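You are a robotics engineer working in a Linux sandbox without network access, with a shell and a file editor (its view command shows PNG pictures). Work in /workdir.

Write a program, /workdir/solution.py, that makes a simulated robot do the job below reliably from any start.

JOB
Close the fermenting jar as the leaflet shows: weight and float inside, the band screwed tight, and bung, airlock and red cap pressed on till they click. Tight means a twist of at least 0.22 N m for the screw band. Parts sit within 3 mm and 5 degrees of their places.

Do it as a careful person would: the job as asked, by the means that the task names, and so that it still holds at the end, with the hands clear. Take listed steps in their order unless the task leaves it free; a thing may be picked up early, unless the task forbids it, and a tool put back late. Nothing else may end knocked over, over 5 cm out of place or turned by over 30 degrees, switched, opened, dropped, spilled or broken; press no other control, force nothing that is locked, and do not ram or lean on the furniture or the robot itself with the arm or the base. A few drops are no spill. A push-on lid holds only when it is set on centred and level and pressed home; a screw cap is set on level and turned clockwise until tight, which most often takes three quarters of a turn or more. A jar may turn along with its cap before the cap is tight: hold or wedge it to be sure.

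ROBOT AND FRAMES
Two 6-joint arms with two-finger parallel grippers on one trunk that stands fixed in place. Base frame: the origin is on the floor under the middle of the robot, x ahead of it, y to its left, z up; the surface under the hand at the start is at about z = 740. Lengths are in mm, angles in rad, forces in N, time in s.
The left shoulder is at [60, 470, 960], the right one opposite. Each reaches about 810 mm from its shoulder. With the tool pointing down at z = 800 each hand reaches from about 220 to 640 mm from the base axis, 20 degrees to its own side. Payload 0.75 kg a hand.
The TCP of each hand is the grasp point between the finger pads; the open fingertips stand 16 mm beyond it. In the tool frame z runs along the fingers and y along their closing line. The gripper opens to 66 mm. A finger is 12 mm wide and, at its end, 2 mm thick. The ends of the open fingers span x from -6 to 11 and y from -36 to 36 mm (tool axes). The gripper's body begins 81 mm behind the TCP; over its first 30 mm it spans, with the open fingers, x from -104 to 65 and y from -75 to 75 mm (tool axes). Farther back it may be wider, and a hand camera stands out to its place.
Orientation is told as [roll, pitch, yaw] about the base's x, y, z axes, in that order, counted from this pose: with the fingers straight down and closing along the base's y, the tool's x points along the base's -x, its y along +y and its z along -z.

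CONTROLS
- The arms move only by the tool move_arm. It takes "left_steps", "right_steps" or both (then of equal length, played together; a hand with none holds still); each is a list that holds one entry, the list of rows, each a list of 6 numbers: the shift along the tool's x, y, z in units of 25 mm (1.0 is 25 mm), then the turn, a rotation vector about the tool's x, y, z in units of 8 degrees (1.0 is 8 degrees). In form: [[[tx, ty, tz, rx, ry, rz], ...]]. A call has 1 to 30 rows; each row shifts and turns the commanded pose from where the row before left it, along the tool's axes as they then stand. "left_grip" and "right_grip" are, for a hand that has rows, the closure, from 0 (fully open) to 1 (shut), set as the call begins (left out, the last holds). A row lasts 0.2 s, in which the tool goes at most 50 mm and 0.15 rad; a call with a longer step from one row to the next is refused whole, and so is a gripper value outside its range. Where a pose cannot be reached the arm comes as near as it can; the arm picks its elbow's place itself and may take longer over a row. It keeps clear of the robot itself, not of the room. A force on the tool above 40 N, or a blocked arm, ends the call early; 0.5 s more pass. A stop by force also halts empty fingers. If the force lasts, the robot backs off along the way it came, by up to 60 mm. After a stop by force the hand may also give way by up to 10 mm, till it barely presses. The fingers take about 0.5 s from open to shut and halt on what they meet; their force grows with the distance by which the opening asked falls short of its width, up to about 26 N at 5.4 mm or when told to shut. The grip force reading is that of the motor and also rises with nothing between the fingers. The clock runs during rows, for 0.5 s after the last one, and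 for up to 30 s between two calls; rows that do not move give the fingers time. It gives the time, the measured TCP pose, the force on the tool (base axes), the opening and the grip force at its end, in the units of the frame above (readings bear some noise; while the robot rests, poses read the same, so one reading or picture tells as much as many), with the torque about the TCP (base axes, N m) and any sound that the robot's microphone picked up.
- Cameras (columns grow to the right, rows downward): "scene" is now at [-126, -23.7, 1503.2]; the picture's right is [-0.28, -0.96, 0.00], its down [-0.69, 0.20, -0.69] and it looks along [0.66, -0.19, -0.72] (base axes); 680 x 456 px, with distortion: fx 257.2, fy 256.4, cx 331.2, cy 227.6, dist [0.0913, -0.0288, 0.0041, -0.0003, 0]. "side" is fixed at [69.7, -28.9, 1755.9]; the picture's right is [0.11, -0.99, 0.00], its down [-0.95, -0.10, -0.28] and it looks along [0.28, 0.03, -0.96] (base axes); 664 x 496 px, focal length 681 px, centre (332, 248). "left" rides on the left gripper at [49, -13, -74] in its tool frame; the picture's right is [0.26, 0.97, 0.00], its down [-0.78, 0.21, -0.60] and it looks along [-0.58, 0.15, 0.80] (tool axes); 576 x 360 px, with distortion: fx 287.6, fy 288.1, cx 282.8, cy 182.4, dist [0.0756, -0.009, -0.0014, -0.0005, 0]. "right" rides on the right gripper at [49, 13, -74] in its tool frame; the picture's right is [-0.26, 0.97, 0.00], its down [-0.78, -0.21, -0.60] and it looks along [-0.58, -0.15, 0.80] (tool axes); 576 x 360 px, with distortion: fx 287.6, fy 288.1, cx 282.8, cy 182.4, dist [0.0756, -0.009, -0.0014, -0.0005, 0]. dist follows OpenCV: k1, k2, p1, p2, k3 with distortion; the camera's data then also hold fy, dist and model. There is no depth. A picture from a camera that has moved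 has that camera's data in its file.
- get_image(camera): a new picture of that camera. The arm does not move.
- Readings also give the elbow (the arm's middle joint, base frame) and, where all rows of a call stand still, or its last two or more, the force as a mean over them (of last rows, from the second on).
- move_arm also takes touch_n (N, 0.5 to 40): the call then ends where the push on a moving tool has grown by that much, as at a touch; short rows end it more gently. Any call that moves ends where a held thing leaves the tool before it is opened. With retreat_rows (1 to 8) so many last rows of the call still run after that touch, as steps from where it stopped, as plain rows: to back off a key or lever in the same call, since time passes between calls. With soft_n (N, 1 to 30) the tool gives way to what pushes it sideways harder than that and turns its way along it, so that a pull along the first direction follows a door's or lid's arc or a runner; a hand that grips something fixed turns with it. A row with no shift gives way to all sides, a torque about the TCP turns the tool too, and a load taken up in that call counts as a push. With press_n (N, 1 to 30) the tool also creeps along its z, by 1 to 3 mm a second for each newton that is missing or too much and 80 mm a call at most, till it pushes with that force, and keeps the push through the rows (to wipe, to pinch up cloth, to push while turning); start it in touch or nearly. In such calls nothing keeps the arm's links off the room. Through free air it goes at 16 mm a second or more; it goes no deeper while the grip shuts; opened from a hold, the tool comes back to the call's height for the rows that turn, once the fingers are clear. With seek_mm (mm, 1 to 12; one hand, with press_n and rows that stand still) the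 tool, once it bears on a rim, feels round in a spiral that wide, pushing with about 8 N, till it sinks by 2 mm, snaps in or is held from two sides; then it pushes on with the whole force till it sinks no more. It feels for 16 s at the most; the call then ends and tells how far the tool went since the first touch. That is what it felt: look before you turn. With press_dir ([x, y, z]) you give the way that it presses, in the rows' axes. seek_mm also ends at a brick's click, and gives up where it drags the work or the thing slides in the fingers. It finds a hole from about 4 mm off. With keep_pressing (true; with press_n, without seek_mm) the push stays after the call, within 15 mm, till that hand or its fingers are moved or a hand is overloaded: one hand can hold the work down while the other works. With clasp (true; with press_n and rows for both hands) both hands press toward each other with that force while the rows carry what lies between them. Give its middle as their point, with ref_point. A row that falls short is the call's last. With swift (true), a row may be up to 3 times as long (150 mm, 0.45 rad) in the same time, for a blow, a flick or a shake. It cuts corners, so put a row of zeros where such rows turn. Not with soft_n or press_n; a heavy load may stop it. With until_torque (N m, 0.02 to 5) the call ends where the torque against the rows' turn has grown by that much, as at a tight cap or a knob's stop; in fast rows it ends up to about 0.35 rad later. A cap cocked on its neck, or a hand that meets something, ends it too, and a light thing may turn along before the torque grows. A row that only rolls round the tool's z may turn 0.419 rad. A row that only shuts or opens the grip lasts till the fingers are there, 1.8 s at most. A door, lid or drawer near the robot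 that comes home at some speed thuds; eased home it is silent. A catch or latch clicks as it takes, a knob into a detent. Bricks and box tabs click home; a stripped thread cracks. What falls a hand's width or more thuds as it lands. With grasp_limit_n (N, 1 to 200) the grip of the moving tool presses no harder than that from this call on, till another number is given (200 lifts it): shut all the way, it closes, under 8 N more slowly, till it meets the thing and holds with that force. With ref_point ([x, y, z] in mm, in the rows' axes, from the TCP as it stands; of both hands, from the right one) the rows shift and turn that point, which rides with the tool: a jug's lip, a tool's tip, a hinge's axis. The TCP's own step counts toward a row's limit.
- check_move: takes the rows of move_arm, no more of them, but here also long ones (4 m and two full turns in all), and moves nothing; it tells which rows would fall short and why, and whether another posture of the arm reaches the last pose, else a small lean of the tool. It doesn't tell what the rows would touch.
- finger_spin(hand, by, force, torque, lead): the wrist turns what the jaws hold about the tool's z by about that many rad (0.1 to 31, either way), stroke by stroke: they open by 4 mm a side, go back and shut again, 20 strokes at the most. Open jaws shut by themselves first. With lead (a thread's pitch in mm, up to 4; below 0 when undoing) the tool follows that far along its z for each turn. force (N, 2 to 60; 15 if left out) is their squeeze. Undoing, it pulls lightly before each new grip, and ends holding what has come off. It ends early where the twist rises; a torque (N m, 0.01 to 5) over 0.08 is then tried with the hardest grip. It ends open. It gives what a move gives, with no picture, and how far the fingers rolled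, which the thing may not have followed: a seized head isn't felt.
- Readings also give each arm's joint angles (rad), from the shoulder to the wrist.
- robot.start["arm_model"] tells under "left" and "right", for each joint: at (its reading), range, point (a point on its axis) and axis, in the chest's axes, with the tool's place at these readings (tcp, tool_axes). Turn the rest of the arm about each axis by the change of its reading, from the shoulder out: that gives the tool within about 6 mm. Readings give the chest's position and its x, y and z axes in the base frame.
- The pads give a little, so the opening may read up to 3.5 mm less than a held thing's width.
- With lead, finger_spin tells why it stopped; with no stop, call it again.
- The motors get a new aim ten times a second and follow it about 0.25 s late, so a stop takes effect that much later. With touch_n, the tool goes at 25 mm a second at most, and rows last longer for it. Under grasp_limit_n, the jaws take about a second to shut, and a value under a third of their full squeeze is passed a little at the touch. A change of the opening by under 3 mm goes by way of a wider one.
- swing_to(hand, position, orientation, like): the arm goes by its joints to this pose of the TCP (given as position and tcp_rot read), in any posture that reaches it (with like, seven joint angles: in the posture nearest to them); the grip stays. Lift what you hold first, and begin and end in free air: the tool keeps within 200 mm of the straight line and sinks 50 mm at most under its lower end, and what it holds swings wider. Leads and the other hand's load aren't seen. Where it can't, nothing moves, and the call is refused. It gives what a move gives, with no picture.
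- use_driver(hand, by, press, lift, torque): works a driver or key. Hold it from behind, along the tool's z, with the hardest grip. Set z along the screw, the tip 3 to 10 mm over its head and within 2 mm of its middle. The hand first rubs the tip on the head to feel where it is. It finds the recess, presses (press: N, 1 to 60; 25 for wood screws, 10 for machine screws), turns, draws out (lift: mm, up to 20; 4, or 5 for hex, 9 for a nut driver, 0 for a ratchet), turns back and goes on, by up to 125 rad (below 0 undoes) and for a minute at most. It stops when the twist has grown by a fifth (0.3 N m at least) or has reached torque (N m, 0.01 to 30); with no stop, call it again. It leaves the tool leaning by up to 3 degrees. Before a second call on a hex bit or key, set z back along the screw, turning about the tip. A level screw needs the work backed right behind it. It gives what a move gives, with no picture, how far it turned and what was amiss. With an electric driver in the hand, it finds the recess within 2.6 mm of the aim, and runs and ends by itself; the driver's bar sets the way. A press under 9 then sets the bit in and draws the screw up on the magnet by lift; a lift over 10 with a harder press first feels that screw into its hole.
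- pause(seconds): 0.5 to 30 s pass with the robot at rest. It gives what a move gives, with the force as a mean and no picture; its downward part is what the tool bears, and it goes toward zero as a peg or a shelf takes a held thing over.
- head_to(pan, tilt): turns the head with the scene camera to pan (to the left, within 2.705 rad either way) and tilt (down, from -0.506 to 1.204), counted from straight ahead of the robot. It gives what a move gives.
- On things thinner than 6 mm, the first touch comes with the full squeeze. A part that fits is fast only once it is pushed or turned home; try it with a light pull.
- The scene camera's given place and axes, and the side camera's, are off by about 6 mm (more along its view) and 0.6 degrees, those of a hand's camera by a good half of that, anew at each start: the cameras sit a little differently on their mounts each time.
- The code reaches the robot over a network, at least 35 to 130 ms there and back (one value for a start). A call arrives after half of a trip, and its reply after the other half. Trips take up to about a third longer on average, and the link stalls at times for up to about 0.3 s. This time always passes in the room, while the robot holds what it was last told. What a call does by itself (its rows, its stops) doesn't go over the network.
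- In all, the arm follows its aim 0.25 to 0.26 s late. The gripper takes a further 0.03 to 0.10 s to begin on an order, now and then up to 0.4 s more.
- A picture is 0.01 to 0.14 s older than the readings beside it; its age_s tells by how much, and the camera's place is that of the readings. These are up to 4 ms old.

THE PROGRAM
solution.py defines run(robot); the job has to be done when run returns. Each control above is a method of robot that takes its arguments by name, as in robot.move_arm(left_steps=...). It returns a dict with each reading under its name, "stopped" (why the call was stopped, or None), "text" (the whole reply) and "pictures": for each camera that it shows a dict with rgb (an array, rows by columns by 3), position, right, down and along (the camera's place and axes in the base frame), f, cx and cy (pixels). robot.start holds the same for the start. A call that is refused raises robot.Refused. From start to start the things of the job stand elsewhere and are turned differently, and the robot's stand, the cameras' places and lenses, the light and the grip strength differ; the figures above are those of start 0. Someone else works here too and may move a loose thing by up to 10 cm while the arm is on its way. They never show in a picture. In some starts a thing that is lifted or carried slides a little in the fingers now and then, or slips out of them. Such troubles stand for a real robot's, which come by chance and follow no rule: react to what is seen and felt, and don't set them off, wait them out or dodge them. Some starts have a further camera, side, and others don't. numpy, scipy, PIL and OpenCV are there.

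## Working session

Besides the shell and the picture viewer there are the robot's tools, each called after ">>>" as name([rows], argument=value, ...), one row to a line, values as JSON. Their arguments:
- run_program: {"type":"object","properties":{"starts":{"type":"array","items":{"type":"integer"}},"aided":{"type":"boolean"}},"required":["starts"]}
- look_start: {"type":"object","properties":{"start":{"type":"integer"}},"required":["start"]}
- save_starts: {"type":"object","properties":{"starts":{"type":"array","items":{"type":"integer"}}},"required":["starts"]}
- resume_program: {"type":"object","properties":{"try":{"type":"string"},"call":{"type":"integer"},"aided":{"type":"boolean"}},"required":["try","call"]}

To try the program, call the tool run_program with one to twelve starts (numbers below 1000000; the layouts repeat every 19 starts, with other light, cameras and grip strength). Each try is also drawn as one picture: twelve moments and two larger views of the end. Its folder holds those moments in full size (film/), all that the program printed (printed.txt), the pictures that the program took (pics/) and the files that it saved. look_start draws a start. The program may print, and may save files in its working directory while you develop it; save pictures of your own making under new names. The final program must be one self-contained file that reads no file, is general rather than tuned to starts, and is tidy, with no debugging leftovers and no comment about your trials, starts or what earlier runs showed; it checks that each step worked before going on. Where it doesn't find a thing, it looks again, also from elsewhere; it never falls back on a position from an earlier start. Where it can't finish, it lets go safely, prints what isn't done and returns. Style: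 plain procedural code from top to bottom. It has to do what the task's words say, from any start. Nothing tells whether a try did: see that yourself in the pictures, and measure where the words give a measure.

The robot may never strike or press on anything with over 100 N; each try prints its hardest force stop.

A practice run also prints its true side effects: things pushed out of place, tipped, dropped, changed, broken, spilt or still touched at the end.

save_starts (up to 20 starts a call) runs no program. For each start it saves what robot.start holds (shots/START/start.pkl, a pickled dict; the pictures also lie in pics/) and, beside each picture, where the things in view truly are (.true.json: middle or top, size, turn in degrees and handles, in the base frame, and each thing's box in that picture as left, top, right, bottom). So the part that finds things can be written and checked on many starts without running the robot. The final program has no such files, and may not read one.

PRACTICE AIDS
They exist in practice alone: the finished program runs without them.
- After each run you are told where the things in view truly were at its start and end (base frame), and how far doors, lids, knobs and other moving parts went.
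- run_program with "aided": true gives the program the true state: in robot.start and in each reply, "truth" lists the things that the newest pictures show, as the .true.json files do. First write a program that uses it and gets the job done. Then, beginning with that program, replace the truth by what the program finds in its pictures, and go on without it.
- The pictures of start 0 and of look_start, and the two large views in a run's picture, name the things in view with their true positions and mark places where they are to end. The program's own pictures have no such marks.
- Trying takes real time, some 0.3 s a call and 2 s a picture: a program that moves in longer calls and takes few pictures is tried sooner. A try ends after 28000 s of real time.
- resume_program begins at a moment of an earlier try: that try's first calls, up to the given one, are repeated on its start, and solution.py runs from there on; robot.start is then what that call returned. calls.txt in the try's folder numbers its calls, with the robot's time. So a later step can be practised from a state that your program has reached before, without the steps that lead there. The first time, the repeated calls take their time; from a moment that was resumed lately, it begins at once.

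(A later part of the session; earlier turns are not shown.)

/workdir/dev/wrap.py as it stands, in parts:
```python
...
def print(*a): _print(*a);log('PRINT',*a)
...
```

```bash
cd /workdir && cat src/80_work.py
```

```text
# ---------------------------------------------------------------- handling the parts

def lower(hand, target, ref=TIP, step=4.0, patience=2, **options):
    """Feel the way down. Ends at a sound or where the hand is held up; tells how much is left."""
    stalls, heard = 0, sounds()
    for _ in range(30):
        before = where(hand, ref)
        miss = target - before
        if miss[2] > -0.8 or stalls >= patience or sounds() != heard:
            break
        miss[2] = max(miss[2], -step) + stalls * max(miss[2], -step / 2)
        nudge(hand, miss, ref, learn=False, **options)
        stalls = stalls + 1 if before[2] - where(hand, ref)[2] < 0.4 else 0
    return where(hand, ref)[2] - target[2]


def stand_off(hand, point, lean, roll=0.0):
    """From here the hand's camera has a clear view of the point."""
    camera = forward(hand, inverse(hand, point, lean, roll))[1] @ (arms[hand]["mount"]["place"] * [1, 0, 1] - TIP)
    return point + at_height(0.43 * camera, 30)


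def measure(views, guesses):
    """Note where a thing is, from guesses that are nearly right."""
    part = recognise(views, guesses)
    if part["match"] < 0.35:
        lose(part["name"])
    things[part["name"]] = part
    return part


def inspect(hand, name, lean, roll=0.0):
    """Look at a thing from close by, with the hand turned as for picking it up."""
    part, top = things[name], bulk(things[name])[0]
    make_way(hand, top)
    spot = stand_off(hand, top, lean, roll) - 60 * ahead(hand, top) * (name == "jar")
    spot[2] = max(spot[2], TABLE_Z + 12 + hurdle(np.array([spot, top]), 55, name).max())
    jar = things["jar"]["foot"]
    beside_jar = name != "jar" and not on_jar(part) and apart(spot, jar) < 115
    if beside_jar:
        spot += (115 - apart(spot, jar)) * unit(at_height(spot - jar, 0))
    travel(hand, spot, lean, roll, opening=FULL_OPENING)
    guesses = [body(name, part["foot"], part["axis"])]
    if toppled(part):
        middle = part["foot"] + np.mean(girth(name)) * part["axis"]
        guesses += [each for fallen in (False, True) for each in postures(name, middle, fallen)]
    views = [look(hand)]
    measure(views, guesses)
    if name == "jar" and fitted():
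        things[name] = fit(views, search(views, stack(), 6), len(stack()))[0]


def pick(hand, name, lean, roll=0.0):
    """Bring the fingers over the thing, take a last look at it, go down round it and shut them."""
    part, (_, width, opening, squeeze) = things[name], GRASP[name]
    beyond = 6 * np.sin(lean) * ahead(hand, part["foot"]) - 3 * np.cos(lean) * UP
    above = at_height(grasp_point(part) + beyond, bulk(part)[0][2] + 10 + 25 * abs(np.sin(lean) * np.sin(roll)))
    if where(hand)[2] > above[2] + 28:
        move(hand, at_height(above, where(hand)[2]), lean, roll, opening=opening)
    move(hand, above + 4 * UP, lean, roll, opening=opening)
    if name != "jar":
        settle(hand, above, within=1.5)
        part = measure([look(hand)], [part])
    tip = grasp_point(part) + beyond
    tip[2] = max(tip[2], ground(tip) + 6)
    settle(hand, at_height(tip, above[2]), within=0.6 if opening - width < 8 else 1.2)
    if lower(hand, tip, step=9) > 3 + 2 * toppled(part) or abs(grip(hand, 0, squeeze) - width) > 4:
        missed_grasps.append((name, hand, lean))
        grip(hand, opening)
        rise(hand, 25)
        lose(name)
    keep_load(hand, part)
    if toppled(part):
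        gripped = arms[hand]["load"]
        gripped.update(foot=gripped["foot"] * [1, 0, 1], axis=unit(gripped["axis"] * [1, 0, 1]))


def check_hold(hand):
    name = held(hand)
    if name and reading(hand, "grip_width") < GRASP[name][1] - 7:
        things[name] = body(name, at_height(where(hand), ground(where(hand))))
        arms[hand]["load"] = None
        lose(name)


def let_go(hand):
    """Open the fingers and lift them clear of the thing."""
    part = things[held(hand)] = load(hand)
    arms[hand]["load"] = None
    grip(hand, GRASP[part["name"]][2])
    rise(hand, bulk(part)[0][2] - where(hand)[2] + (32 if part["name"] == "weight" else 18))


def set_down(hand):
    """Put what the hand holds on a free spot."""
    check_hold(hand)
    foot, lean, roll = free_spot(hand)
    make_way(hand, foot)
    travel(hand, foot + 30 * UP, lean, roll, arms[hand]["load"]["foot"])
    check_hold(hand)
    left = lower(hand, foot - UP, arms[hand]["load"]["foot"])
    keep_load(hand, dict(load(hand), foot=load(hand)["foot"] - (left - 1) * UP))
    let_go(hand)


def fetch(name):
    """Pick a part up so that it can be held upright, and give the hand that has it."""
    for _ in range(7):
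        hand, lean, roll = best_way(name)
        expected = things[name]["axis"]
        inspect(hand, name, lean, roll)
        if things[name]["axis"] @ expected > np.cos(0.15):
            pick(hand, name, lean, roll)
            rise(hand, 25)
            check_hold(hand)
            squarely = name in SLENDER or not toppled(things[name])
            if squarely and lean != 0 and upright(hand, 0)[0] < FLATTEST_LEAN + 0.1:
                return hand
            set_down(hand)
    raise RuntimeError(f"the {name} could not be taken upright")


def arrange_jar():
    """If need be, carry the jar, just clear of the table, to where the hands can do the remaining steps."""
    if not loose() or ("band" in done and "screwing" not in done):
        return
    route, hand, lean = best_place()
    if hand is None:
        return
    park(OTHER[hand])
    inspect(hand, "jar", lean)
    pick(hand, "jar", lean)
    hold = at_height(where(hand) - things["jar"]["foot"], where(hand)[2])
    nudge(hand, 12 * UP)
    for place in route:
        check_hold(hand)
        move(hand, hold + at_height(place, 12), lean, step=14)
    lower(hand, hold + at_height(route[-1], -1), step=5)
    let_go(hand)
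    things["jar"] = body("jar", at_height(route[-1], TABLE_Z))


def seat_of(name, parts):
    support = parts[SEAT[name][0]]
    if name == "float":
        return support["foot"] + size("airlock")[1] * support["axis"] - SEAT[name][2] * UP
    return support["foot"] + (level(name) - level(support["name"])) * support["axis"]


def upright(hand, to_go):
    """Lean and roll at which the part in the hand stands upright once it is lowered that far."""
    x, y, z = arms[hand]["load"]["axis"]
    lean = np.arctan2(np.hypot(x, y), -z) + 0.7 * to_go / apart(where(hand), SHOULDER[hand])
    return lean, float(np.clip(np.arctan2(y, -x), -0.4, 0.4))


def take_aim(hand, name):
    """Measure the part in the hand and its seat; gives the seat and the part's foot in tool axes.
    A tall part may have swung or slid far between the fingers."""
    check_hold(hand)
    part, tip, tall = load(hand), where(hand), size(name)[1] > 40
    swings = [turn(angle * pose(hand)[1][:, 1]) for angle in (0, -0.14, 0.14)[:1 + 2 * tall]]
    slides = np.arange(0, size(name)[1] - GRASP[name][0], 13)
    parts = observe(hand, [dict(part, foot=tip + each @ (part["foot"] - slide * UP - tip), axis=each @ part["axis"])
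                           for each in swings for slide in slides])
    if parts[name]["match"] < 0.35:
        raise RuntimeError(f"the {name} has shifted in the fingers")
    keep_load(hand, parts[name])
    return seat_of(name, parts), arms[hand]["load"]["foot"]


def bring_over(hand, name):
    """Carry the part to over its seat, with the other hand watching."""
    entrance = things["jar"]["foot"] + (level(name) + SEAT[name][2]) * UP
    if apart(where(OTHER[hand]), entrance) < 150:
        watch(OTHER[hand])
    travel(hand, stand_off(hand, entrance, LEANS[0]), *upright(hand, 0), ref=arms[hand]["load"]["foot"])
    watch(OTHER[hand])
    return take_aim(hand, name)


def insert(hand, name):
    """Line the part up just over its seat and lower it till it has entered; gives seat and foot.
    If it is held up more than once, it is tried a little to each side."""
    entry, sides = SEAT[name][2], [1.5 * (k > 1) * about(2, 2.4 * k)[0] for k in range(8)]
    seat, ref = bring_over(hand, name)
    if name == "airlock":
        grip(hand, 0, 1.5 * LIGHT_SQUEEZE)
    for _ in range(len(sides)):
        if apart(where(hand, ref), seat) > 6 or load(hand)["axis"][2] < np.cos(0.045):
            move(hand, seat + (entry + 16) * UP, *upright(hand, min(entry, 12) + 16), ref, step=15)
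            settle(hand, seat + (entry + 9) * UP, ref, within=2.5)
        settle(hand, seat + (entry + 4) * UP, ref, within=1.0)
        seat, ref = take_aim(hand, name)
        if apart(where(hand, ref), seat) < 4 and load(hand)["axis"][2] > np.cos(0.06):
            seat = seat + sides.pop(0)
            settle(hand, seat + (entry + 3) * UP, ref, within=0.6)
            if lower(hand, seat + (entry - 6) * UP, ref, step=3.5) < 2.8:
                return seat, ref
            nudge(hand, 4 * UP, ref, learn=False)
    raise RuntimeError(f"the {name} could not be brought into its seat")


def seated(name, lift=0.0):
    """A guess at the part in its place."""
    foot = things["jar"]["foot"] + (level(name) + lift) * UP
    return body(name, foot, slack=(3.0, 3.0, {"bung": 0.005, "airlock": 0.05}.get(name, 0.02)))


def observe_seated(hand, name):
    """Measure the jar with a part that was let go on it."""
    parts = observe(hand, [seated(name), dict(seated(name), foot=things[name]["foot"])])
    if parts[name]["match"] < 0.35 and name != "band":
        lose(name)
    things[name] = parts[name]
    return parts


def is_seated(hand, name):
    """Look whether a part that was let go on the jar sits in its place, or only waits for its click."""
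    watch(hand, 75, [name])
    watch(OTHER[hand])
    parts = observe_seated(hand, name)
    miss = parts[name]["foot"] - seat_of(name, parts)
    return (np.hypot(*miss[:2]) < (1.6 if name == "weight" else 4) and parts[name]["axis"][2] > np.cos(0.085)
            and abs(miss[2]) < (6 if name in ("bung", "airlock") else 2.8))


def leave_airlock(hand):
    """Let the float drop. Fingers that cannot spread are inside the airlock: they close again and come out first."""
    _, width, opening, _ = GRASP["float"]
    if grip(hand, opening) < width + 6:
        grip(hand, width - 3)
        nudge(hand, 10 * UP)


def put_on(name):
    """Fetch a part and set it in its place; gives the hand that did it."""
    if neighbour := in_the_way(name):
        set_down(fetch(neighbour))
    hand = fetch(name)
    seat, ref = insert(hand, name)
    release = seat + RELEASE[name] * UP
    if name == "float":
        release[2] += SEAT[name][2] + where(hand, ref)[2] - where(hand, HEEL)[2]
    if lower(hand, release, ref, step=8 if name in ("weight", "float") else 3.5) > 4:
        rise(hand, 25)
        raise RuntimeError(f"the {name} was held up in its seat")
    if name == "weight":
        settle(hand, release, ref, within=0.7)
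    if name == "float":
        leave_airlock(hand)
    let_go(hand)
    return hand


def fit_part(name):
    """Bring a part to its place, unless it is there already, and see that it sits."""
    if on_jar(things[name]) and is_seated(best_way(name)[0], name):
        return
    caught = name == "float" and on_jar(things[name]) and things[name]["foot"][2] < stack_top(fitted()) - 30
    if not is_seated(free_float() if caught else put_on(name), name):
        raise RuntimeError(f"the {name} does not sit in its place")


def touch_band(hand, roll):
    """Set the fingertips on the band's top, with the tool on the band's axis."""
    watch(OTHER[hand], 235)
    top = things["jar"]["foot"] + (level("band") + size("band")[1]) * UP
    travel(hand, top + 28 * UP, 0.0, attitude(hand)[1], ON_AXIS, opening=50)
    move(hand, top + 24 * UP, 0.0, roll, ON_AXIS)
    band = observe(hand, [body("band", top - (size("band")[1] + 2) * UP)])["band"]
    top = band["foot"] + size("band")[1] * UP
    move(hand, top + 12 * UP, 0.0, roll, ON_AXIS)
    settle(hand, top + 5 * UP, ON_AXIS, within=0.6)
    if not 1 < lower(hand, top - 4 * UP, ON_AXIS, step=3, patience=3) < 7:
        raise RuntimeError("the fingertips did not come to rest on the band")


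def twist(hand, q, angle, push):
    """Turn the tool on clockwise from the joints q while it pushes down; gives the torque in N m.
    The tool then gives way to its tipping moment, so that both fingertips come to bear."""
    q[5] += SIDE[hand] * angle
    aim = aim_for(hand, q, push=push)
    play(hand, [aim] * 3)
    torque = reading(hand, "wrist_torque")
    rates = np.array([row_between(hand, q, q + step) for step in np.eye(6) * 1e-5]).T / 1e-5
    q += np.linalg.solve(rates, np.eye(6)[3]) * 0.05 * (torque @ pose(hand)[1][:, 0])
    strain = SIDE[hand] * (aim[5] - joints(hand)[5]) * STIFFNESS[5] / 1000
    return (strain + torque[2]) / 2


def stroke(hand, roll, idle):
    """Turn the band from that roll of the tool on, and tighten it once it is snug. Tells whether
    it is tight. The list idle gathers the torques of the freely running band."""
    touch_band(hand, roll)
    q, tight = planar(hand, where(hand, ON_AXIS), ON_AXIS), 0
    for push in (11, 20, 22):
        twist(hand, q, 0.0, push)
    for _ in np.arange(roll, 2.1, 0.3):
        torque = twist(hand, q, 0.3, 22)
        if torque > np.median(idle) + SNUG:
            for _ in range(8):
                tight += tight < 2 and twist(hand, q, 0.06, 29) > np.median(idle) + TIGHT
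            break
        idle.append(torque)
    twist(hand, q, -0.03, 22)
    twist(hand, q, 0.0, 0)
    rise(hand, 30)
    return tight == 2


def screw_band():
    """Turn the band with the fingertips on its top, till it is tight. Their push holds the jar against the table."""
    hand = max(SIDE, key=lambda each: screwing_ease(each, things["jar"]["foot"]))
    idle = [0.1] * 3
    if not any(stroke(hand, roll, idle) for roll in (-2.9, -2.9, -0.9, -0.4)):
        raise RuntimeError("the band did not come tight")
    done.add("screwing")
    if not is_seated(hand, "band"):
        done.remove("screwing")
        raise RuntimeError("the band is not screwed down")


def pressing_hand(z, lean):
    jar = things["jar"]["foot"]
    return max(SIDE, key=lambda hand: min(spare_reach(hand, jar, z, lean), 60) - apart(jar, SHOULDER[hand]) / 100)


def press_bung():
    """Take the bung by its sides, under the airlock, and push it down till it clicks."""
    height, width, opening, _ = GRASP["bung"]
    lean, clicks = 1.1, link["clicks"]
    tip = things["jar"]["foot"] + (level("bung") + height + 2) * UP
    hand = pressing_hand(tip[2], lean)
    back = 10 * UP - 60 * ahead(hand, tip)
    watch(OTHER[hand])
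    travel(hand, at_height(tip + back, stack_top(fitted()) + 20), 0.8, opening=FULL_OPENING)
    move(hand, tip + back, lean)
    bung = observe(hand)["bung"]
    tip = bung["foot"] + (height + 2.5) * UP + 4 * ahead(hand, tip)
    move(hand, tip + UP, lean, step=15, opening=opening)
    settle(hand, tip, within=0.6)
    link["bung in doubt"] = False
    if abs(grip(hand, 0, LIGHT_SQUEEZE) - width) < 4 and link["clicks"] == clicks:
        lower(hand, where(hand) - 12 * UP, step=2.5, patience=4)
    grip(hand, FULL_OPENING)
    move(hand, tip + back, lean, learn=False)
    move(hand, at_height(tip + back, stack_top(fitted()) + 20), 0.8)


def hover(name):
    """Bring the fingertips of a hand just over the top of a part on the jar; gives that hand and top."""
    jar, height = things["jar"]["foot"], stack_top(fitted())
    hand = pressing_hand(height + 20, LEANS[0])
    lean = next((each for each in LEANS if spare_reach(hand, jar, height + 20, each) > 25), LEANS[-1])
    watch(OTHER[hand])
    travel(hand, stand_off(hand, at_height(jar, height), lean), lean, opening=FULL_OPENING)
    part = observe_seated(hand, name)[name]
    top = part["foot"] + size(name)[1] * part["axis"]
    move(hand, top + 18 * UP, lean, ref=HEEL, opening=CLICKING.get(name, 4.0))
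    for gap in (13, 9, 6):
        settle(hand, top + gap * UP, HEEL, within=0.2 * gap)
    return hand, top


def free_float():
    """Push a float that has caught on the airlock's rim inward and down; gives the hand that did it."""
    hand, top = hover("float")
    nudge(hand, 4 * unit(at_height(things["jar"]["foot"] - top, 0)) - 9 * UP, HEEL, learn=False)
    rise(hand, 25)
    return hand


def press_top(name):
    """Tap the part's top with the fingertips, a little harder each time. Tells whether it made a sound."""
    before = sounds()
    hand, top = hover(name)
    for depth in (*np.arange(-2.8, 3, 0.7), *range(3, 12)):
        if sounds() != before:
            break
        settle(hand, top + 6 * UP, HEEL, within=0.7 if name == "airlock" else 1.2)
        start = planar(hand, where(hand, HEEL), HEEL)
        down = start + np.eye(6)[1] * (top[2] - depth - where(hand, HEEL)[2]) / levers(hand, start, HEEL)[2, 1]
        drive(hand, [start, (start + down) / 2, down - np.eye(6)[1] * 1e-4, down, start], learn=False)
    rise(hand, 25)
    return sounds() != before


def secure():
    """Press until each clicking part that is fitted has clicked. What pops loose is the bung, as a rule."""
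    wanted = [name for name in CLICKING if name in done]
    for _ in range(8):
        if link["clicks"] - link["pops"] >= len(wanted):
            return
        if link["bung in doubt"] and len(wanted) > 1:
            press_bung()
        else:
            link["bung in doubt"] = False
            if not press_top(wanted[-1]):
                link["bung in doubt"] = True
    raise RuntimeError(f"not all of these have clicked: {', '.join(wanted)}")
```

```bash
cd /workdir && ls runs/059_start800/film && python3 - <<'E'
import cv2,glob,numpy as np
fs=sorted(glob.glob('runs/059_start800/film/*.png'))
print(fs,[cv2.imread(f).shape for f in fs][:2])
ims=[cv2.imread(f) for f in fs[6:12]]
h,w=ims[0].shape[:2]
ims=[cv2.resize(i[int(h*.2):int(h*.7),int(w*.35):int(w*.75)],None,fx=2.2,fy=2.2,interpolation=cv2.INTER_CUBIC) for i in ims]
cv2.imwrite('v/a.png',np.vstack([np.hstack(ims[:3]),np.hstack(ims[3:])]))
ims=[cv2.imread(f'runs/059_start800/pics/{n}.png') for n in ('040_left','063_left','067_right','070_right','132_right','036_right')]
cv2.imwrite('v/b.png',np.vstack([np.hstack(ims[:3]),np.hstack(ims[3:])]))
E
cat src/60_plan.py
```

```text
00_0s.png
01_10s.png
02_29s.png
03_41s.png
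04_65s.png
05_76s.png
06_99s.png
07_113s.png
08_127s.png
09_143s.png
10_171s.png
11_187s.png
['runs/059_start800/film/00_0s.png', 'runs/059_start800/film/01_10s.png', 'runs/059_start800/film/02_29s.png', 'runs/059_start800/film/03_41s.png', 'runs/059_start800/film/04_65s.png', 'runs/059_start800/film/05_76s.png', 'runs/059_start800/film/06_99s.png', 'runs/059_start800/film/07_113s.png', 'runs/059_start800/film/08_127s.png', 'runs/059_start800/film/09_143s.png', 'runs/059_start800/film/10_171s.png', 'runs/059_start800/film/11_187s.png'] [(400, 640, 3), (400, 640, 3)]
# ---------------------------------------------------------------- choosing hands and the jar's place

def level(name):
    """Height of a seated part's foot over the jar's foot."""
    if name == "jar":
        return 0.0
    return level(SEAT[name][0]) + SEAT[name][1] - THREAD_TRAVEL * (name == "band" and "screwing" in done)


def fitted():
    return [name for name in ORDER if name in done]


def loose():
    return [name for name in ORDER if name not in done]


def stack(without=None):
    """The jar and the parts on it, as they ought to stand."""
    foot = at_height(things["jar"]["foot"], TABLE_Z)
    return [body("jar", foot, slack=(0.5, 0.5, 0.003))] + [
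        body(name, foot + level(name) * UP, slack=(SEAT[name][3], 0.7, SEAT[name][4]))
        for name in fitted() if name != without]


def stack_top(names):
    return TABLE_Z + max([JAR_HEIGHT] + [level(name) + size(name)[1] for name in names])


def wrist_place(hand, places, z, lean):
    """How far out from the shoulder and how far over it the wrist is, with the fingertips there."""
    length = WRIST + TIP[2]
    return apart(places, SHOULDER[hand]) - length * np.sin(lean), z + length * np.cos(lean) - SHOULDER[hand][2]


def spare_reach(hand, places, z, lean):
    """How far the arm is from being too straight or too folded with its fingertips there."""
    span = np.hypot(*wrist_place(hand, places, z, lean))
    return np.minimum(590 - span, span - 175)


def wrist_cost(hand, places, z, lean):
    """The drawback of a wrist that is nearly straight with the fingertips there."""
    out, over = wrist_place(hand, places, z, lean)
    half_bend = np.arccos(np.minimum(np.hypot(out, over) / (UPPER_ARM + FOREARM), 1))
    return np.clip(200 * (STRAIGHT_WRIST - np.abs(np.pi - lean - np.arctan2(out, over) - half_bend)), 0, 22)


def hand_points(hand, name, tip, lean, roll=0.0):
    """Points of the gripper's body, then of its fingers, as it takes that thing with its fingertips there."""
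    cuts = [finger_corners(GRASP[name][2], 1, length) for length in np.arange(0, 2.1, 0.4)]
    flanks = np.vstack([np.linspace(cut[4], cut[7], 3) for cut in cuts])
    place, axes = forward(hand, inverse(hand, tip, lean, roll))
    return place + np.vstack([HAND] + [flanks * [1, across, 1] for across in np.linspace(-1, 1, 5)]) @ axes.T


def room(points, places, radius, top):
    """The gap between the hand's points and upright cylinders standing at those places."""
    return np.maximum(apart(np.asarray(places)[..., None, :], points) - radius, points[:, 2] - top).min(axis=-1)


def comfort(gap):
    """The worth of a gap: little more beyond 20 mm, and far less when it is about to close."""
    return np.minimum(gap, 20) + 15 + 4 * np.minimum(gap - 3, 0)


def neighbours(name, points):
    """The gap between those points and each other loose part."""
    bulks = {other: bulk(things[other]) for other in loose() if other != name}
    return {other: room(points, top, radius, top[2]) for other, (top, radius) in bulks.items()}


def ease_at(hand, name, tip, lean, roll=0.0):
    """The least of the spare reach and of the room round the hand while it holds that thing there.
    The far side of the table, where the leaflet stands, is left alone."""
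    points = hand_points(hand, name, tip, lean, roll)
    gaps = [(points[:, 2] - ground(points))[:len(HAND)].min() - 10, max(tip[0] + 110, 540) - points[:, 0].max()]
    gaps += [spare_reach(hand, tip, tip[2] + 50, lean) - 10, *neighbours(name, points).values()]
    return comfort(min(gaps)) - wrist_cost(hand, tip, tip[2] + 15, lean)


def grasp_point(part):
    return part["foot"] + (GRASP[part["name"]][0] + 3) * part["axis"]


def grasps(hand, part):
    """The tool's lean and roll for each way to take the part, the best first, and the lean that then holds it upright.
    The last ways for a standing part are from straight above, where the fingers can be turned into a gap."""
    name, found = part["name"], []
    for lean in TOPPLED_LEANS if toppled(part) else STEEP_LEANS if name == "weight" else LEANS:
        x, y, z = part["axis"] @ forward(hand, inverse(hand, grasp_point(part), lean))[1]
        found.append((lean, float(np.clip(np.arctan2(-y, -x), -2.9, 2.9)), np.arctan2(np.hypot(x, y), -z)))
    return found + [(0.0, roll, LEANS[0]) for roll in PLUMB_ROLLS if name != "airlock" and not toppled(part)]


def ways(part, places):
    """How easily each hand, lean and roll brings the part to a jar at each of those places.
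    A toppled part that the hand could not hold upright must be laid down anew, and even that has a limit."""
    name, tip, ease = part["name"], grasp_point(part), {}
    top = stack_top(ORDER[:ORDER.index(name)])
    for hand in SIDE:
        for rank, (lean, roll, erect) in enumerate(grasps(hand, part)):
            over_jar = hand, places, top + GRASP[name][0] + 20, min(erect, FLATTEST_LEAN)
            gap = room(hand_points(hand, name, tip, lean, roll), places, JAR_RADIUS, top) - 5 + 99 * on_jar(part)
            at_jar = comfort(np.minimum(spare_reach(*over_jar) - 10, gap)) - wrist_cost(*over_jar)
            cost = 1.5 * min(rank, 8) + 30 * abs(np.sin(lean) * np.sin(roll))
            cost += 8 * missed_grasps.count((name, hand, lean))
            cost += max(15 * (lean == 0), 35 * (erect > FLATTEST_LEAN), 235 * (erect > 2.5))
            at_part = ease_at(hand, name, tip, lean, roll)
            ease[hand, lean, roll] = np.minimum(max(at_part, 10), at_jar) + min(at_part - 10, 0) - cost
    return ease


def best_way(name):
    ease = ways(things[name], things["jar"]["foot"])
    return max(ease, key=ease.get)


def in_the_way(name):
    """A taller part that leaves the fingers no room to take this one, or None."""
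    hand, lean, roll = best_way(name)
    gaps = neighbours(name, hand_points(hand, name, grasp_point(things[name]), lean, roll))
    taller = [other for other in gaps if bulk(things[other])[0][2] > bulk(things[name])[0][2]]
    return next((other for other in taller if gaps[other] < 2), None)


def screwing_ease(hand, places):
    return comfort(spare_reach(hand, places, TABLE_Z + JAR_HEIGHT + 25, 0.0) - 20)


def hurdle(places, gap, without=None):
    """Height of the loose parts that stand within that gap of those places."""
    bulks = [bulk(things[name]) for name in loose() if name != without]
    heights = [(top[2] - TABLE_Z) * (apart(places, top) < radius + gap) for top, radius in bulks]
    return np.max([0 * places[..., 0], *heights], axis=0)


def jar_room(places):
    """The gap between a jar at those places and the board or the nearest loose part."""
    gaps = [apart(places, top) - radius for top, radius in (bulk(things[name]) for name in loose())]
    return np.min([beyond_board(places), *gaps], axis=0) - JAR_RADIUS


def detours(jar, places):
    """For each place, the bend by way of which the jar gets there round the things, and that way's length.
    A narrow way counts as longer."""
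    sideways = unit(places - jar)[:, ::-1] * [1, -1]
    bends = (jar + places) / 2 + np.multiply.outer([0, 30, -30, 60, -60, 90, -90], sideways)
    gaps = jar_room(np.vstack([np.linspace(jar, bends, 10), np.linspace(bends, places, 10)])).min(axis=0)
    free = (gaps > min(jar_room(jar) - 2, 16)) & (bends[..., 0] >= places[:, 0].min())
    lengths = np.where(free, 2 * apart(bends, jar) + 4 * np.maximum(28 - gaps, 0), np.inf)
    return bends[lengths.argmin(axis=0), np.arange(len(places))], lengths.min(axis=0)


def work_area(step, margin):
    """Places from the board to the jar, and so on the table, with a margin to either side."""
    jar, middle = things["jar"]["foot"][:2], board["pose"][:2]
    corners = np.array([jar + [0, 60 + margin], middle - [60, margin], middle + [60 + margin / 2, 300]])
    places = GRID[::step, ::step].reshape(-1, 2)
    return places[((places > corners.min(axis=0)) & (places < corners.max(axis=0))).all(axis=1)]


def free_spot(hand):
    """Foot, lean and roll with which the hand puts its part down so that it is easily picked up again."""
    name, erect, jar = held(hand), upright(hand, 0)[0], things["jar"]["foot"]
    attitudes = [(erect, 0.0)]
    if erect >= 1 and name in SLENDER:
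        attitudes = [(erect - np.pi / 2, 0.0), (np.pi / 2 - erect, np.copysign(2.9, attitude(hand)[1]))]
    places = work_area(5, 110)
    places = places[(np.abs(beyond_board(places)) > 38) & (apart(places, jar) > 90) & (hurdle(places, 50, name) == 0)]
    choices = [(-np.inf, things[name]["foot"], *attitudes[0])]
    for spot in np.c_[places, ground(places)] if name != "jar" else ():
        for lean, roll in attitudes:
            part = resting(name, spot, forward(hand, inverse(hand, spot, lean, roll))[1] @ arms[hand]["load"]["axis"])
            points = hand_points(hand, name, grasp_point(part), lean, roll)
            ease = min(ease_at(hand, name, grasp_point(part), lean, roll), max(ways(part, jar).values()) + 8,
                       comfort(room(points, jar, JAR_RADIUS, stack_top(fitted())) - 5))
            choices.append((ease - 0.02 * apart(spot, board["pose"]), part["foot"], lean, roll))
    return max(choices, key=lambda choice: choice[0])[1:]


def best_place():
    """The route to where the jar should stand for the remaining steps, and the hand and lean that take it there.
    Once it holds parts, it is moved only for a good reason."""
    jar, places = things["jar"]["foot"][:2], work_area(2, 0)
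    places = np.vstack([jar, places[(jar_room(places) > 18) & (apart(places, jar) > 25)]])
    bends, lengths = detours(jar, places)
    eases = [np.max(list(ways(things[name], places).values()), axis=0) for name in loose()]
    if "screwing" not in done:
        eases.append(np.maximum(*[screwing_ease(hand, places) for hand in SIDE]))
    eases = [ease + max(20 - ease[lengths < np.inf].max(initial=ease[0]), 0) for ease in eases]
    merit = np.min(eases, axis=0) + 0.3 * np.mean(eases, axis=0) - 0.04 * lengths
    choices = [(merit[0] + (30 if fitted() else 8), [], None, None)]
    for k in np.argsort(-merit[1:])[:100] + 1:
        route = [bends[k], places[k]]
        tips = [at_height(place, TABLE_Z + GRASP["jar"][0]) for place in [jar, *route]]
        for hand in SIDE:
            for lean in (0.8,) if "airlock" in done else (0.5, 0.65, 0.8):
                ease = min(ease_at(hand, "jar", tip, lean) for tip in tips)
                cost = 2 * max(20 - ease, 0) + lean + apart(jar, SHOULDER[hand]) / 1000
                choices.append((merit[k] - cost, route, hand, lean))
    return max(choices, key=lambda choice: choice[0])[1:]
```

View /workdir/v/a.png

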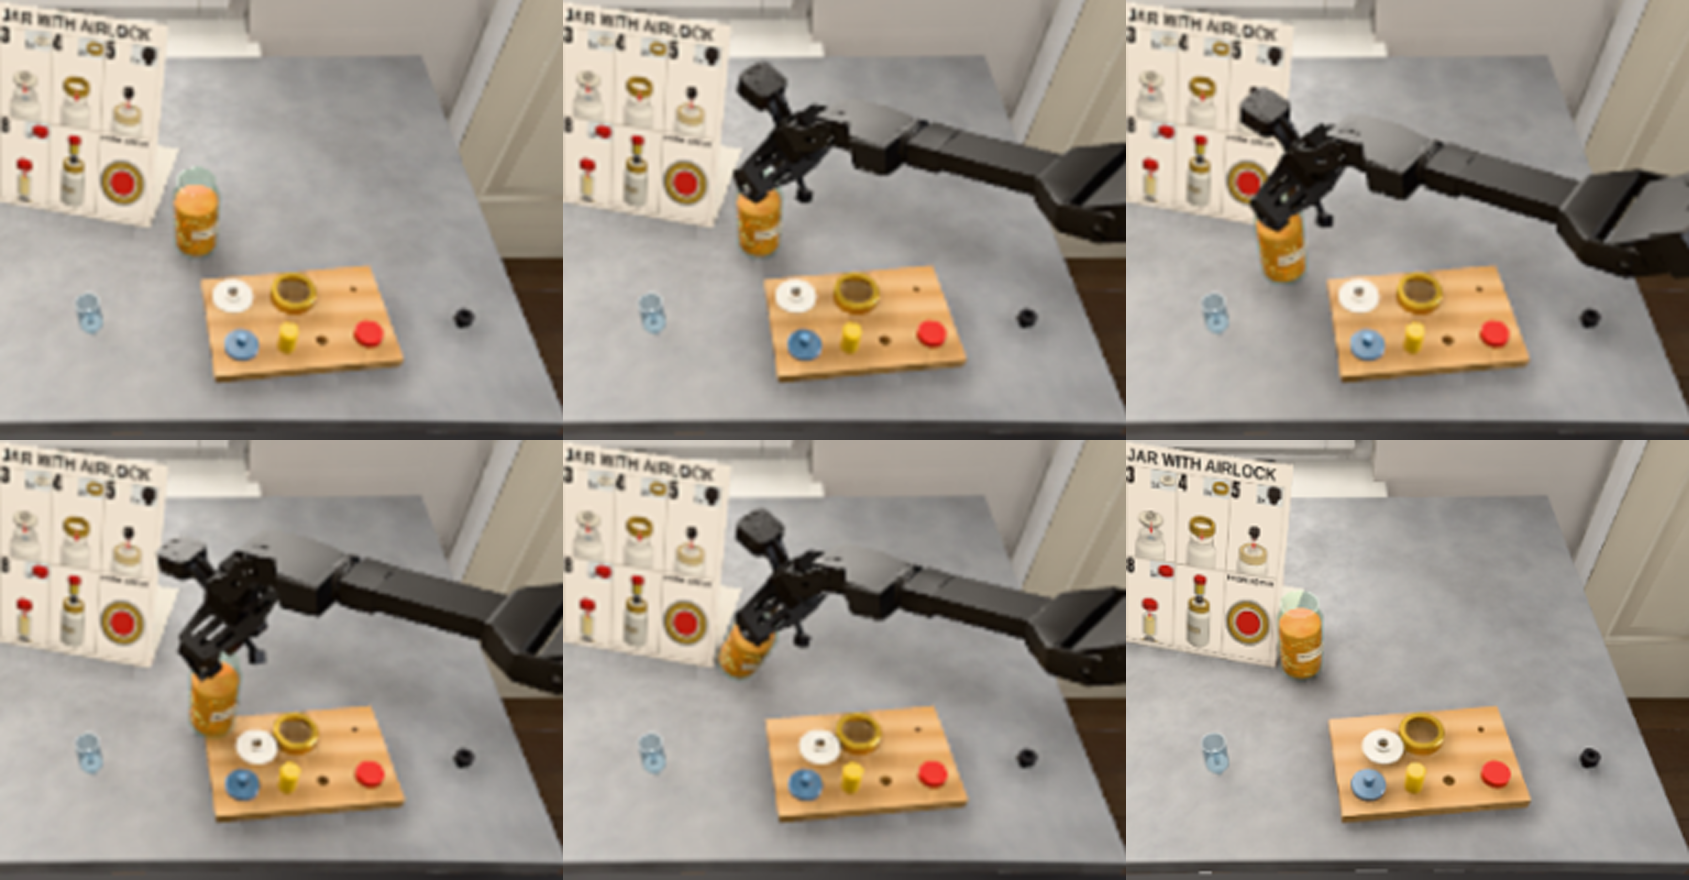

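View /workdir/v/b.png

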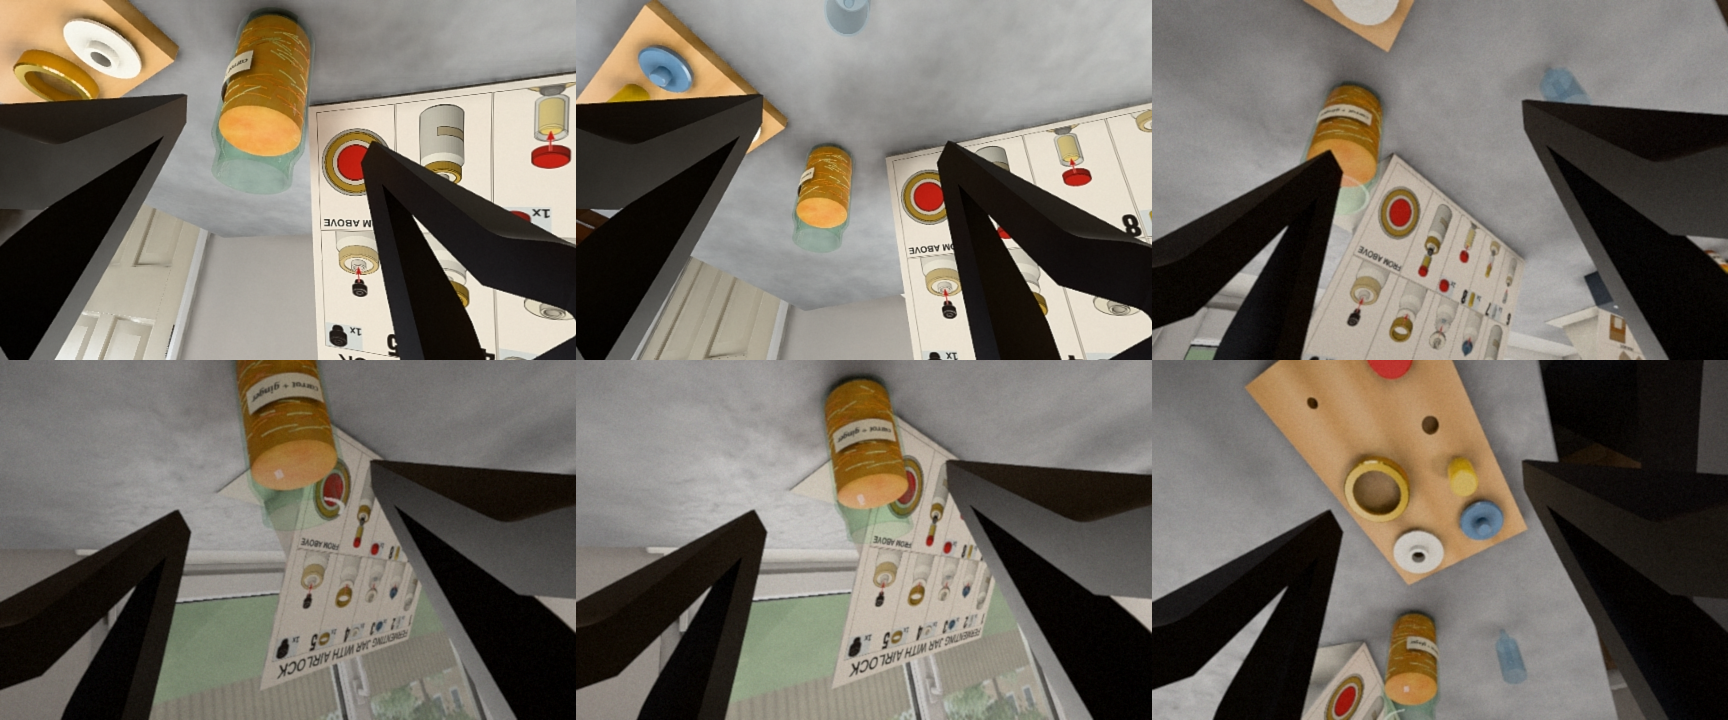

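```bash
cd /workdir && cp solution.py solution_059.py && cat src/70_look.py dev/wrap.py dev/lg.py && ./mk.sh dev/wrap.py
```

```text
# ---------------------------------------------------------------- getting about and looking

def ahead(hand, point):
    return unit((point - SHOULDER[hand]) * [1, 1, 0])


def within_reach(hand, point, lean, roll=0.0, ref=TIP):
    """The point, drawn back toward the shoulder as far as need be."""
    nearer = [point - back * ahead(hand, point) for back in range(0, 300, 5)]
    return next((each for each in nearer if reaches(hand, each, lean, roll, ref, bend=0.4)), point)


def travel(hand, point, lean, roll=0.0, ref=TIP, **options):
    """Bring the tool's lowest point ref there, by way of a height at which it clears the things.
    Large leads mean that the motors' aim has drifted."""
    if (np.abs(arms[hand]["lead"].mean(axis=0)) > 0.7 * LEAD_RANGE).any():
        rest(hand)
    here, old = where(hand, ref), attitude(hand)
    near_jar = "jar" in lost or apart(np.linspace(here, point, 20), things["jar"]["foot"]).min() < 170
    height = stack_top(fitted()) + 30 if near_jar else TABLE_Z + 125
    if apart(here, point) > 50 or abs(roll - old[1]) > 0.6:
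        if here[2] < height - 12:
            move(hand, within_reach(hand, at_height(here, height), *old, ref), *old, ref, step=30)
        if point[2] < height - 12:
            over = within_reach(hand, at_height(point, height), lean, roll, ref)
            move(hand, over, lean, roll, ref, step=40, **options)
    move(hand, within_reach(hand, point, lean, roll, ref), lean, roll, ref, step=30, **options)


def rise(hand, by, **options):
    """Lift straight up, the first bit of the way without the elbow."""
    target = where(hand) + by * UP
    nudge(hand, min(by, 25) * UP, **options)
    if where(hand)[2] < target[2] - 8:
        move(hand, within_reach(hand, target, *attitude(hand)), *attitude(hand), **options)


def park(hand):
    if np.linalg.norm(where(hand) - park_place(hand)) > 30:
        travel(hand, park_place(hand), 0.2)


def watch(hand, distance=170, also=()):
    """Set the hand beside the jar so that its camera sees the parts on it."""
    point = at_height(things["jar"]["foot"], stack_top([*fitted(), *also]) + 30)
    point -= distance * ahead(hand, point)
    if np.linalg.norm(where(hand) - point) > 20:
        travel(hand, point, 0.5, opening=FULL_OPENING)


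def make_way(hand, point):
    """Park the other arm if it is near the way on which this hand goes there."""
    way = np.linspace(SHOULDER[hand], point + 40 * ahead(hand, point), 30)
    if apart(way[:, None], np.linspace(SHOULDER[OTHER[hand]], where(OTHER[hand]), 30)).min() < 200:
        park(OTHER[hand])


def gaze(hand, target, lean, roll, height):
    """Views of the target with the fingertips at that height: one, or none if it is out of reach."""
    camera = arms[hand]["mount"]["place"]
    sight = np.array([-0.38, -0.1 * SIDE[hand], 0.92])
    for each in sorted(np.arange(-0.4, 0.95, 0.05), key=lambda other: abs(other - lean)):
        upward = (about(1, -each) @ DOWN @ about(2, roll))[2]
        ref = camera + sight * (target[2] - height - upward @ (camera - TIP)) / (upward @ sight)
        place, axes = forward(hand, inverse(hand, target, each, roll, ref))
        tip = place + axes @ TIP
        if reaches(hand, target, each, roll, ref) and 170 < tip[0] < 470 and apart(tip, SHOULDER[hand]) > 270:
            travel(hand, tip, each, roll, opening=None if held(hand) else FULL_OPENING)
            return [look(hand)]
    return []


def get_bearings():
    """Calibrate both arms on the board, and find the things in the same pictures."""
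    for hand in SIDE:
        swing(hand, inverse(hand, park_place(hand), 0.2))
    find_board()
    views = []
    for hand, side in SIDE.items():
        for lean, roll, height in ((0.45, 1.3, 960), (0.0, 0.8, 1000), (0.25, 0.1, 930),
                                   (0.6, -0.3, 930), (0.35, -1.3, 990), (-0.1, -0.6, 950)):
            views += gaze(hand, at_height(board["pose"], TABLE_Z + BOARD[2]), lean, side * roll, height)
        park(hand)
    if not calibrate(views):
        raise RuntimeError("the arms could not be calibrated on the board")
    survey([locate_view(view) for view in views])


def survey(views):
    """Find the lost things: in these views, then round where they last were, then all over the table."""
    targets = [things[name]["foot"] + [*shift, 0] for name in lost if name in things for shift in NEARBY]
    targets += [at_height(board["pose"], TABLE_Z + 40) + [*shift, 0] for shift in ALL_OVER]
    for target in [None, *targets]:
        for hand in SIDE if target is not None else ():
            park(OTHER[hand])
            views = views + gaze(hand, target, 0.2, 0.0, max(stack_top(fitted()) + 50, 960))
        for name in list(lost) if views else ():
            if part := find(views, name):
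                things[name] = part
                lost.remove(name)
        if not lost:
            return
    raise RuntimeError(f"not found: {', '.join(lost)}")


def lose(*names):
    """Note that things have to be looked for, and give up what was being done.
    If a part had been fitted, the job goes back to that step."""
    for name in names:
        if name not in lost:
            lost.append(name)
        if name in done:
            done.difference_update(STEPS[STEPS.index(name):])
    raise RuntimeError(f"the {names[-1]} is not where it should be")


def load(hand):
    """The part in the hand, where the readings put it."""
    place, axes = pose(hand)
    part = arms[hand]["load"]
    tilt = {"bung": 0.005, "cap": 0.007, "airlock": 0.06}.get(part["name"], 0.02)
    return body(part["name"], place + axes @ part["foot"], axes @ part["axis"], (3.0, 3.0, tilt))


def keep_load(hand, part):
    place, axes = pose(hand)
    arms[hand]["load"] = body(part["name"], (part["foot"] - place) @ axes, part["axis"] @ axes)


def observe(hand, guesses=()):
    """Measure the jar with its parts, and a further part for which there are guesses, with both
    hands' cameras. This also refines the small gap between the two arms' calibrations."""
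    views = [look(hand), look(OTHER[hand])]
    views[1]["place"] = views[1]["place"] + SIDE[hand] * link["gap"]
    known = search(views, stack(guesses and guesses[0]["name"]), 16, 4, guesses[:1])
    shift = at_height(known[0]["foot"] - things["jar"]["foot"], 0) * (not held(hand))
    extra = ranked(views, [dict(guess, foot=guess["foot"] + shift) for guess in guesses], 7, 7, known)
    if held(hand):
        extra.sort(key=lambda part: -fit(views, [part])[0]["match"] - 0.1 * part["score"])
    parts = fit(views, known + extra[:1], len(known))
    if max(part["match"] for part in parts[:len(known)]) < 0.4:
        lose("jar")
    for part in parts[:len(known)]:
        if part["name"] in SLENDER and part["match"] < 0.22:
            lose("jar", part["name"])
    things["jar"] = parts[0]
    link["gap"] = link["gap"] + 0.7 * SIDE[hand] * views[1]["drift"]
    return {part["name"]: part for part in parts}




# ======================= dev wrapper
import pickle, time, traceback, faulthandler
T0=time.time();LIMIT=3000;_WD=open('watchdog.txt','w')
def _dog():
    faulthandler.dump_traceback_later(240,exit=True,file=_WD)
    if time.time()-T0>LIMIT: raise SystemExit('dev time limit')
np.set_printoptions(precision=1,suppress=True,linewidth=200)
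REC=[];TRUTH={};DRV=[]
def log(*a):
    with open('log.txt','a') as f: _print(*a,file=f)
def _note(r):
    for t in r.get('truth') or []:
        if t['name'].split()[0] in('fermenting','pickling','airlock','screw','rubber'): TRUTH[t['name'].split()[-1]]=t
    if r.get('heard'): log('   >>>',r['heard'])
    if 'out of reach' in r.get('text',''): log('   SHORT',TAG[-1],[l for l in r['text'].split('\n') if 'out of reach' in l])
    if r.get('stopped'): log('   STOPPED',r['stopped'])
    ex=[l for l in r['text'].split('\n') if not l.startswith(('left_','right_','chest','head','clock','heard')) and 'pictures' not in r]
    if ex and 'left_position' in r: log('   TEXT',ex)
    return r
class _R:
    def __init__(s,r): s.r=r;s.start=r.start;s.Refused=r.Refused;s.n=0;_note(r.start)
    def __getattr__(s,k):
        def f(**a):
            _dog();s.n+=1;r=_note(getattr(s.r,k)(**a))
            if k=='get_image':
                c=a['camera'];REC.append(dict(n=s.n,cam=c,tag=TAG[-1],pic={k:v for k,v in r['pictures'][c].items() if k!='rgb'},last={k:v for k,v in link['reply'].items() if k not in('pictures','text','truth')},truth=dict(TRUTH),state=pickle.loads(pickle.dumps((arms,board,things,done)))))
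            return r
        return f
TAG=['']
_drive=drive
def drive(hand,path,*a,**k):
    q0=joints(hand);L=arms[hand]['lead'].copy();r=_drive(hand,path,*a,**k);DRV.append((hand,q0,np.array(path)[1:][-2:],L,joints(hand),k,TAG[-1]));return r
HT=dict(jar=135,weight=26,lid=18,band=18,bung=24,airlock=76,float=41,cap=12)
def tfoot(n): t=TRUTH[n];return np.array([*t['centre'][:2],t['foot_top_z'][0]])
def clock(): return '%.0f'%link['reply']['clock']
def _short(x):
    if isinstance(x,dict): return x.get('name','{}')
    if isinstance(x,(tuple,list)): return '('+' '.join(_short(y) for y in x[:4])+')'
    if isinstance(x,(float,np.floating)): return '%.2f'%x
    return str(x)
def _trace(name,enter=False):
    f=globals().get(name)
    if f is None: return
    def g(*a,**k):
        if enter: TAG.append(name+' '+' '.join(x for x in a if isinstance(x,str)));log(clock(),'#%d'%link['robot'].n,name,*map(_short,a))
        n0=link['robot'].n
        try: r=f(*a,**k)
        finally:
            if enter: TAG.pop()
        if not enter: log('     ',name,*[_short(x) for x in a if not isinstance(x,np.ndarray)],'->',_short(r),'[%d]'%(link['robot'].n-n0),*([reading(a[0],'wrist_force')] if name in('lower','twist') else []),*(['M%.2f'%(reading(a[0],'wrist_torque')@pose(a[0])[1][:,0])] if name=='twist' else []))
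        return r
    globals()[name]=g
for _n in 'survey arrange_jar do_step inspect pick bring_over is_seated touch_band set_down let_go take_stock press_bung press_top insert'.split(): _trace(_n,True)
for _n in 'lower settle grip twist best_place'.split(): _trace(_n)
_observe=observe
def observe(hand,extra=(),*a,**k):
    P=_observe(hand,extra,*a,**k);n=list(P)[-1];s=SEAT[n][0] if n in SEAT else n
    o='   obs#%d '%link['robot'].n+' '.join('%s%.0f'%(m[:2],p['match']*100) for m,p in P.items())
    mid=lambda m:P[m]['foot']+P[m]['axis']*HT[m]/2*[1,1,0]
    o+=f" {n}-{s} {mid(n)-mid(s)} tilt {np.degrees(P[n]['axis'][:2])}"
    if n in TRUTH and s in TRUTH: o+=f" TRUE {tfoot(n)-tfoot(s)} tilt {TRUTH[n]['tilt']} abs err {mid(s)-tfoot(s)}"
    log(o);return P
_find=find
def _say(p,n): return 'None' if not p else f"{p['foot']} ax {np.round(p['axis'],2).tolist()} m {p['match']:.2f} c {p.get('colour',0):.2f} mid {p['foot']+HT[n]/2*p['axis']}"
def _tr(n): return f"TRUE {TRUTH[n]['centre']} t{TRUTH[n]['tilt']}" if n in TRUTH else ''
def find(views,name):
    k=name in things;p=_find(views,name)
    if k or not p: log('   find',name,_say(p,name),_tr(name))
    return p
_inspect=inspect
def inspect(hand,name,*a):
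    _inspect(hand,name,*a);log('   saw',_say(things[name],name),_tr(name))
_measure=measure
def measure(views,guesses):
    p=_measure(views,guesses)
    if TAG[-1].startswith('pick'):
        a=ahead(views[0]['hand'],p['foot']);d=p['foot']-guesses[0]['foot'];log('   again',p['name'],np.array([d@a,d@np.cross(UP,a),d[2]]),'m %.2f'%p['match'],'err',p['foot']-tfoot(p['name']) if p['name'] in TRUTH else '')
    return p
_print=print
def print(*a): _print(*a);log('PRINT',*a)
_run=run
def run(robot):
    _dog()
    try: _run(_R(robot))
    except BaseException: log(traceback.format_exc())
    finally: log('END',clock(),'real %.0f'%(time.time()-T0));faulthandler.cancel_dump_traceback_later();pickle.dump((REC,DRV),open('rec.pkl','wb'))
def picture(c): return link['robot'].get_image(camera=c)['pictures'][c]
# python3 dev/lg.py RUNGLOB step1,step2 : compact log of those steps
import sys,re,glob
for d in sorted(glob.glob('runs/'+sys.argv[1])):
    on=False;o=''
    for l in open(d+'/log.txt'):
        l=l.rstrip() or " "
        if 'do_step' in l and l[0].isdigit(): on=l.split()[-1] in sys.argv[2].split(',')
        if 'arrange_jar' in l and l[0].isdigit() and 'jar' in sys.argv[2].split(','): on=True
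        if not on or (len(sys.argv)>3 and not re.search(sys.argv[3],l)): continue
        s=re.sub(r'\s+',' ',l.strip()).replace('[ ','[').replace(' ]',']').replace(' left','L').replace(' right','R').replace('. ',' ').replace('.]',']').replace(' -> ','>').replace('abs err','abs')
        if s.startswith('twist'): s=s.split('>')[1].split()[0]
        if s.startswith('settle'): s='s'+s.split('[')[1][:-1]+('' if 'True' in s else '!')
        o+=('\n' if l[0].isdigit() and 'let_go' not in l or 'obs#' in l or 'PRINT' in l else ' ')+s
    print('==',d[5:],o)
1779 solution.py
```

>>> run_program(starts=[800], aided=true)

```text
start 800: the program ran to its end; ended at 631 s after 439 calls; force stops 0; side effects: none; picture: runs/060_start800/film.png
truly, at the start (base frame, mm): fermenting jar middle [481.0, 71.0, 807.0], turned -60.0 degrees; pickling weight middle [331.0, -68.0, 771.0], turned -84.0 degrees; airlock lid middle [411.0, -60.0, 767.0], turned -84.0 degrees; airlock float middle [332.0, -128.0, 779.0], turned -84.0 degrees; screw band middle [414.0, -145.0, 767.0], turned -84.0 degrees; rubber bung middle [380.0, -377.0, 752.0], turned -175.0 degrees; airlock middle [365.0, 135.0, 778.0], turned -109.0 degrees; airlock cap middle [349.0, -240.0, 764.0], turned -84.0 degrees; airlock parts board middle [379.0, -148.0, 749.0], turned -84.0 degrees
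truly, at the end (base frame, mm): fermenting jar middle [427.0, 77.0, 807.0], turned -70.0 degrees; pickling weight middle [426.0, 78.0, 852.0], turned -75.0 degrees; airlock lid middle [427.0, 77.0, 878.0], turned -78.0 degrees; airlock float middle [427.0, 78.0, 937.0], turned -66.0 degrees; screw band middle [427.0, 77.0, 871.0], turned -172.0 degrees; rubber bung middle [427.0, 77.0, 887.0], turned -141.0 degrees; airlock middle [427.0, 77.0, 925.0], turned -107.0 degrees; airlock cap middle [427.0, 78.0, 962.0], turned -67.0 degrees; airlock parts board middle [379.0, -148.0, 749.0], turned -84.0 degrees; shipping label middle [545.0, 720.0, 815.0], turned -90.0 degrees
```

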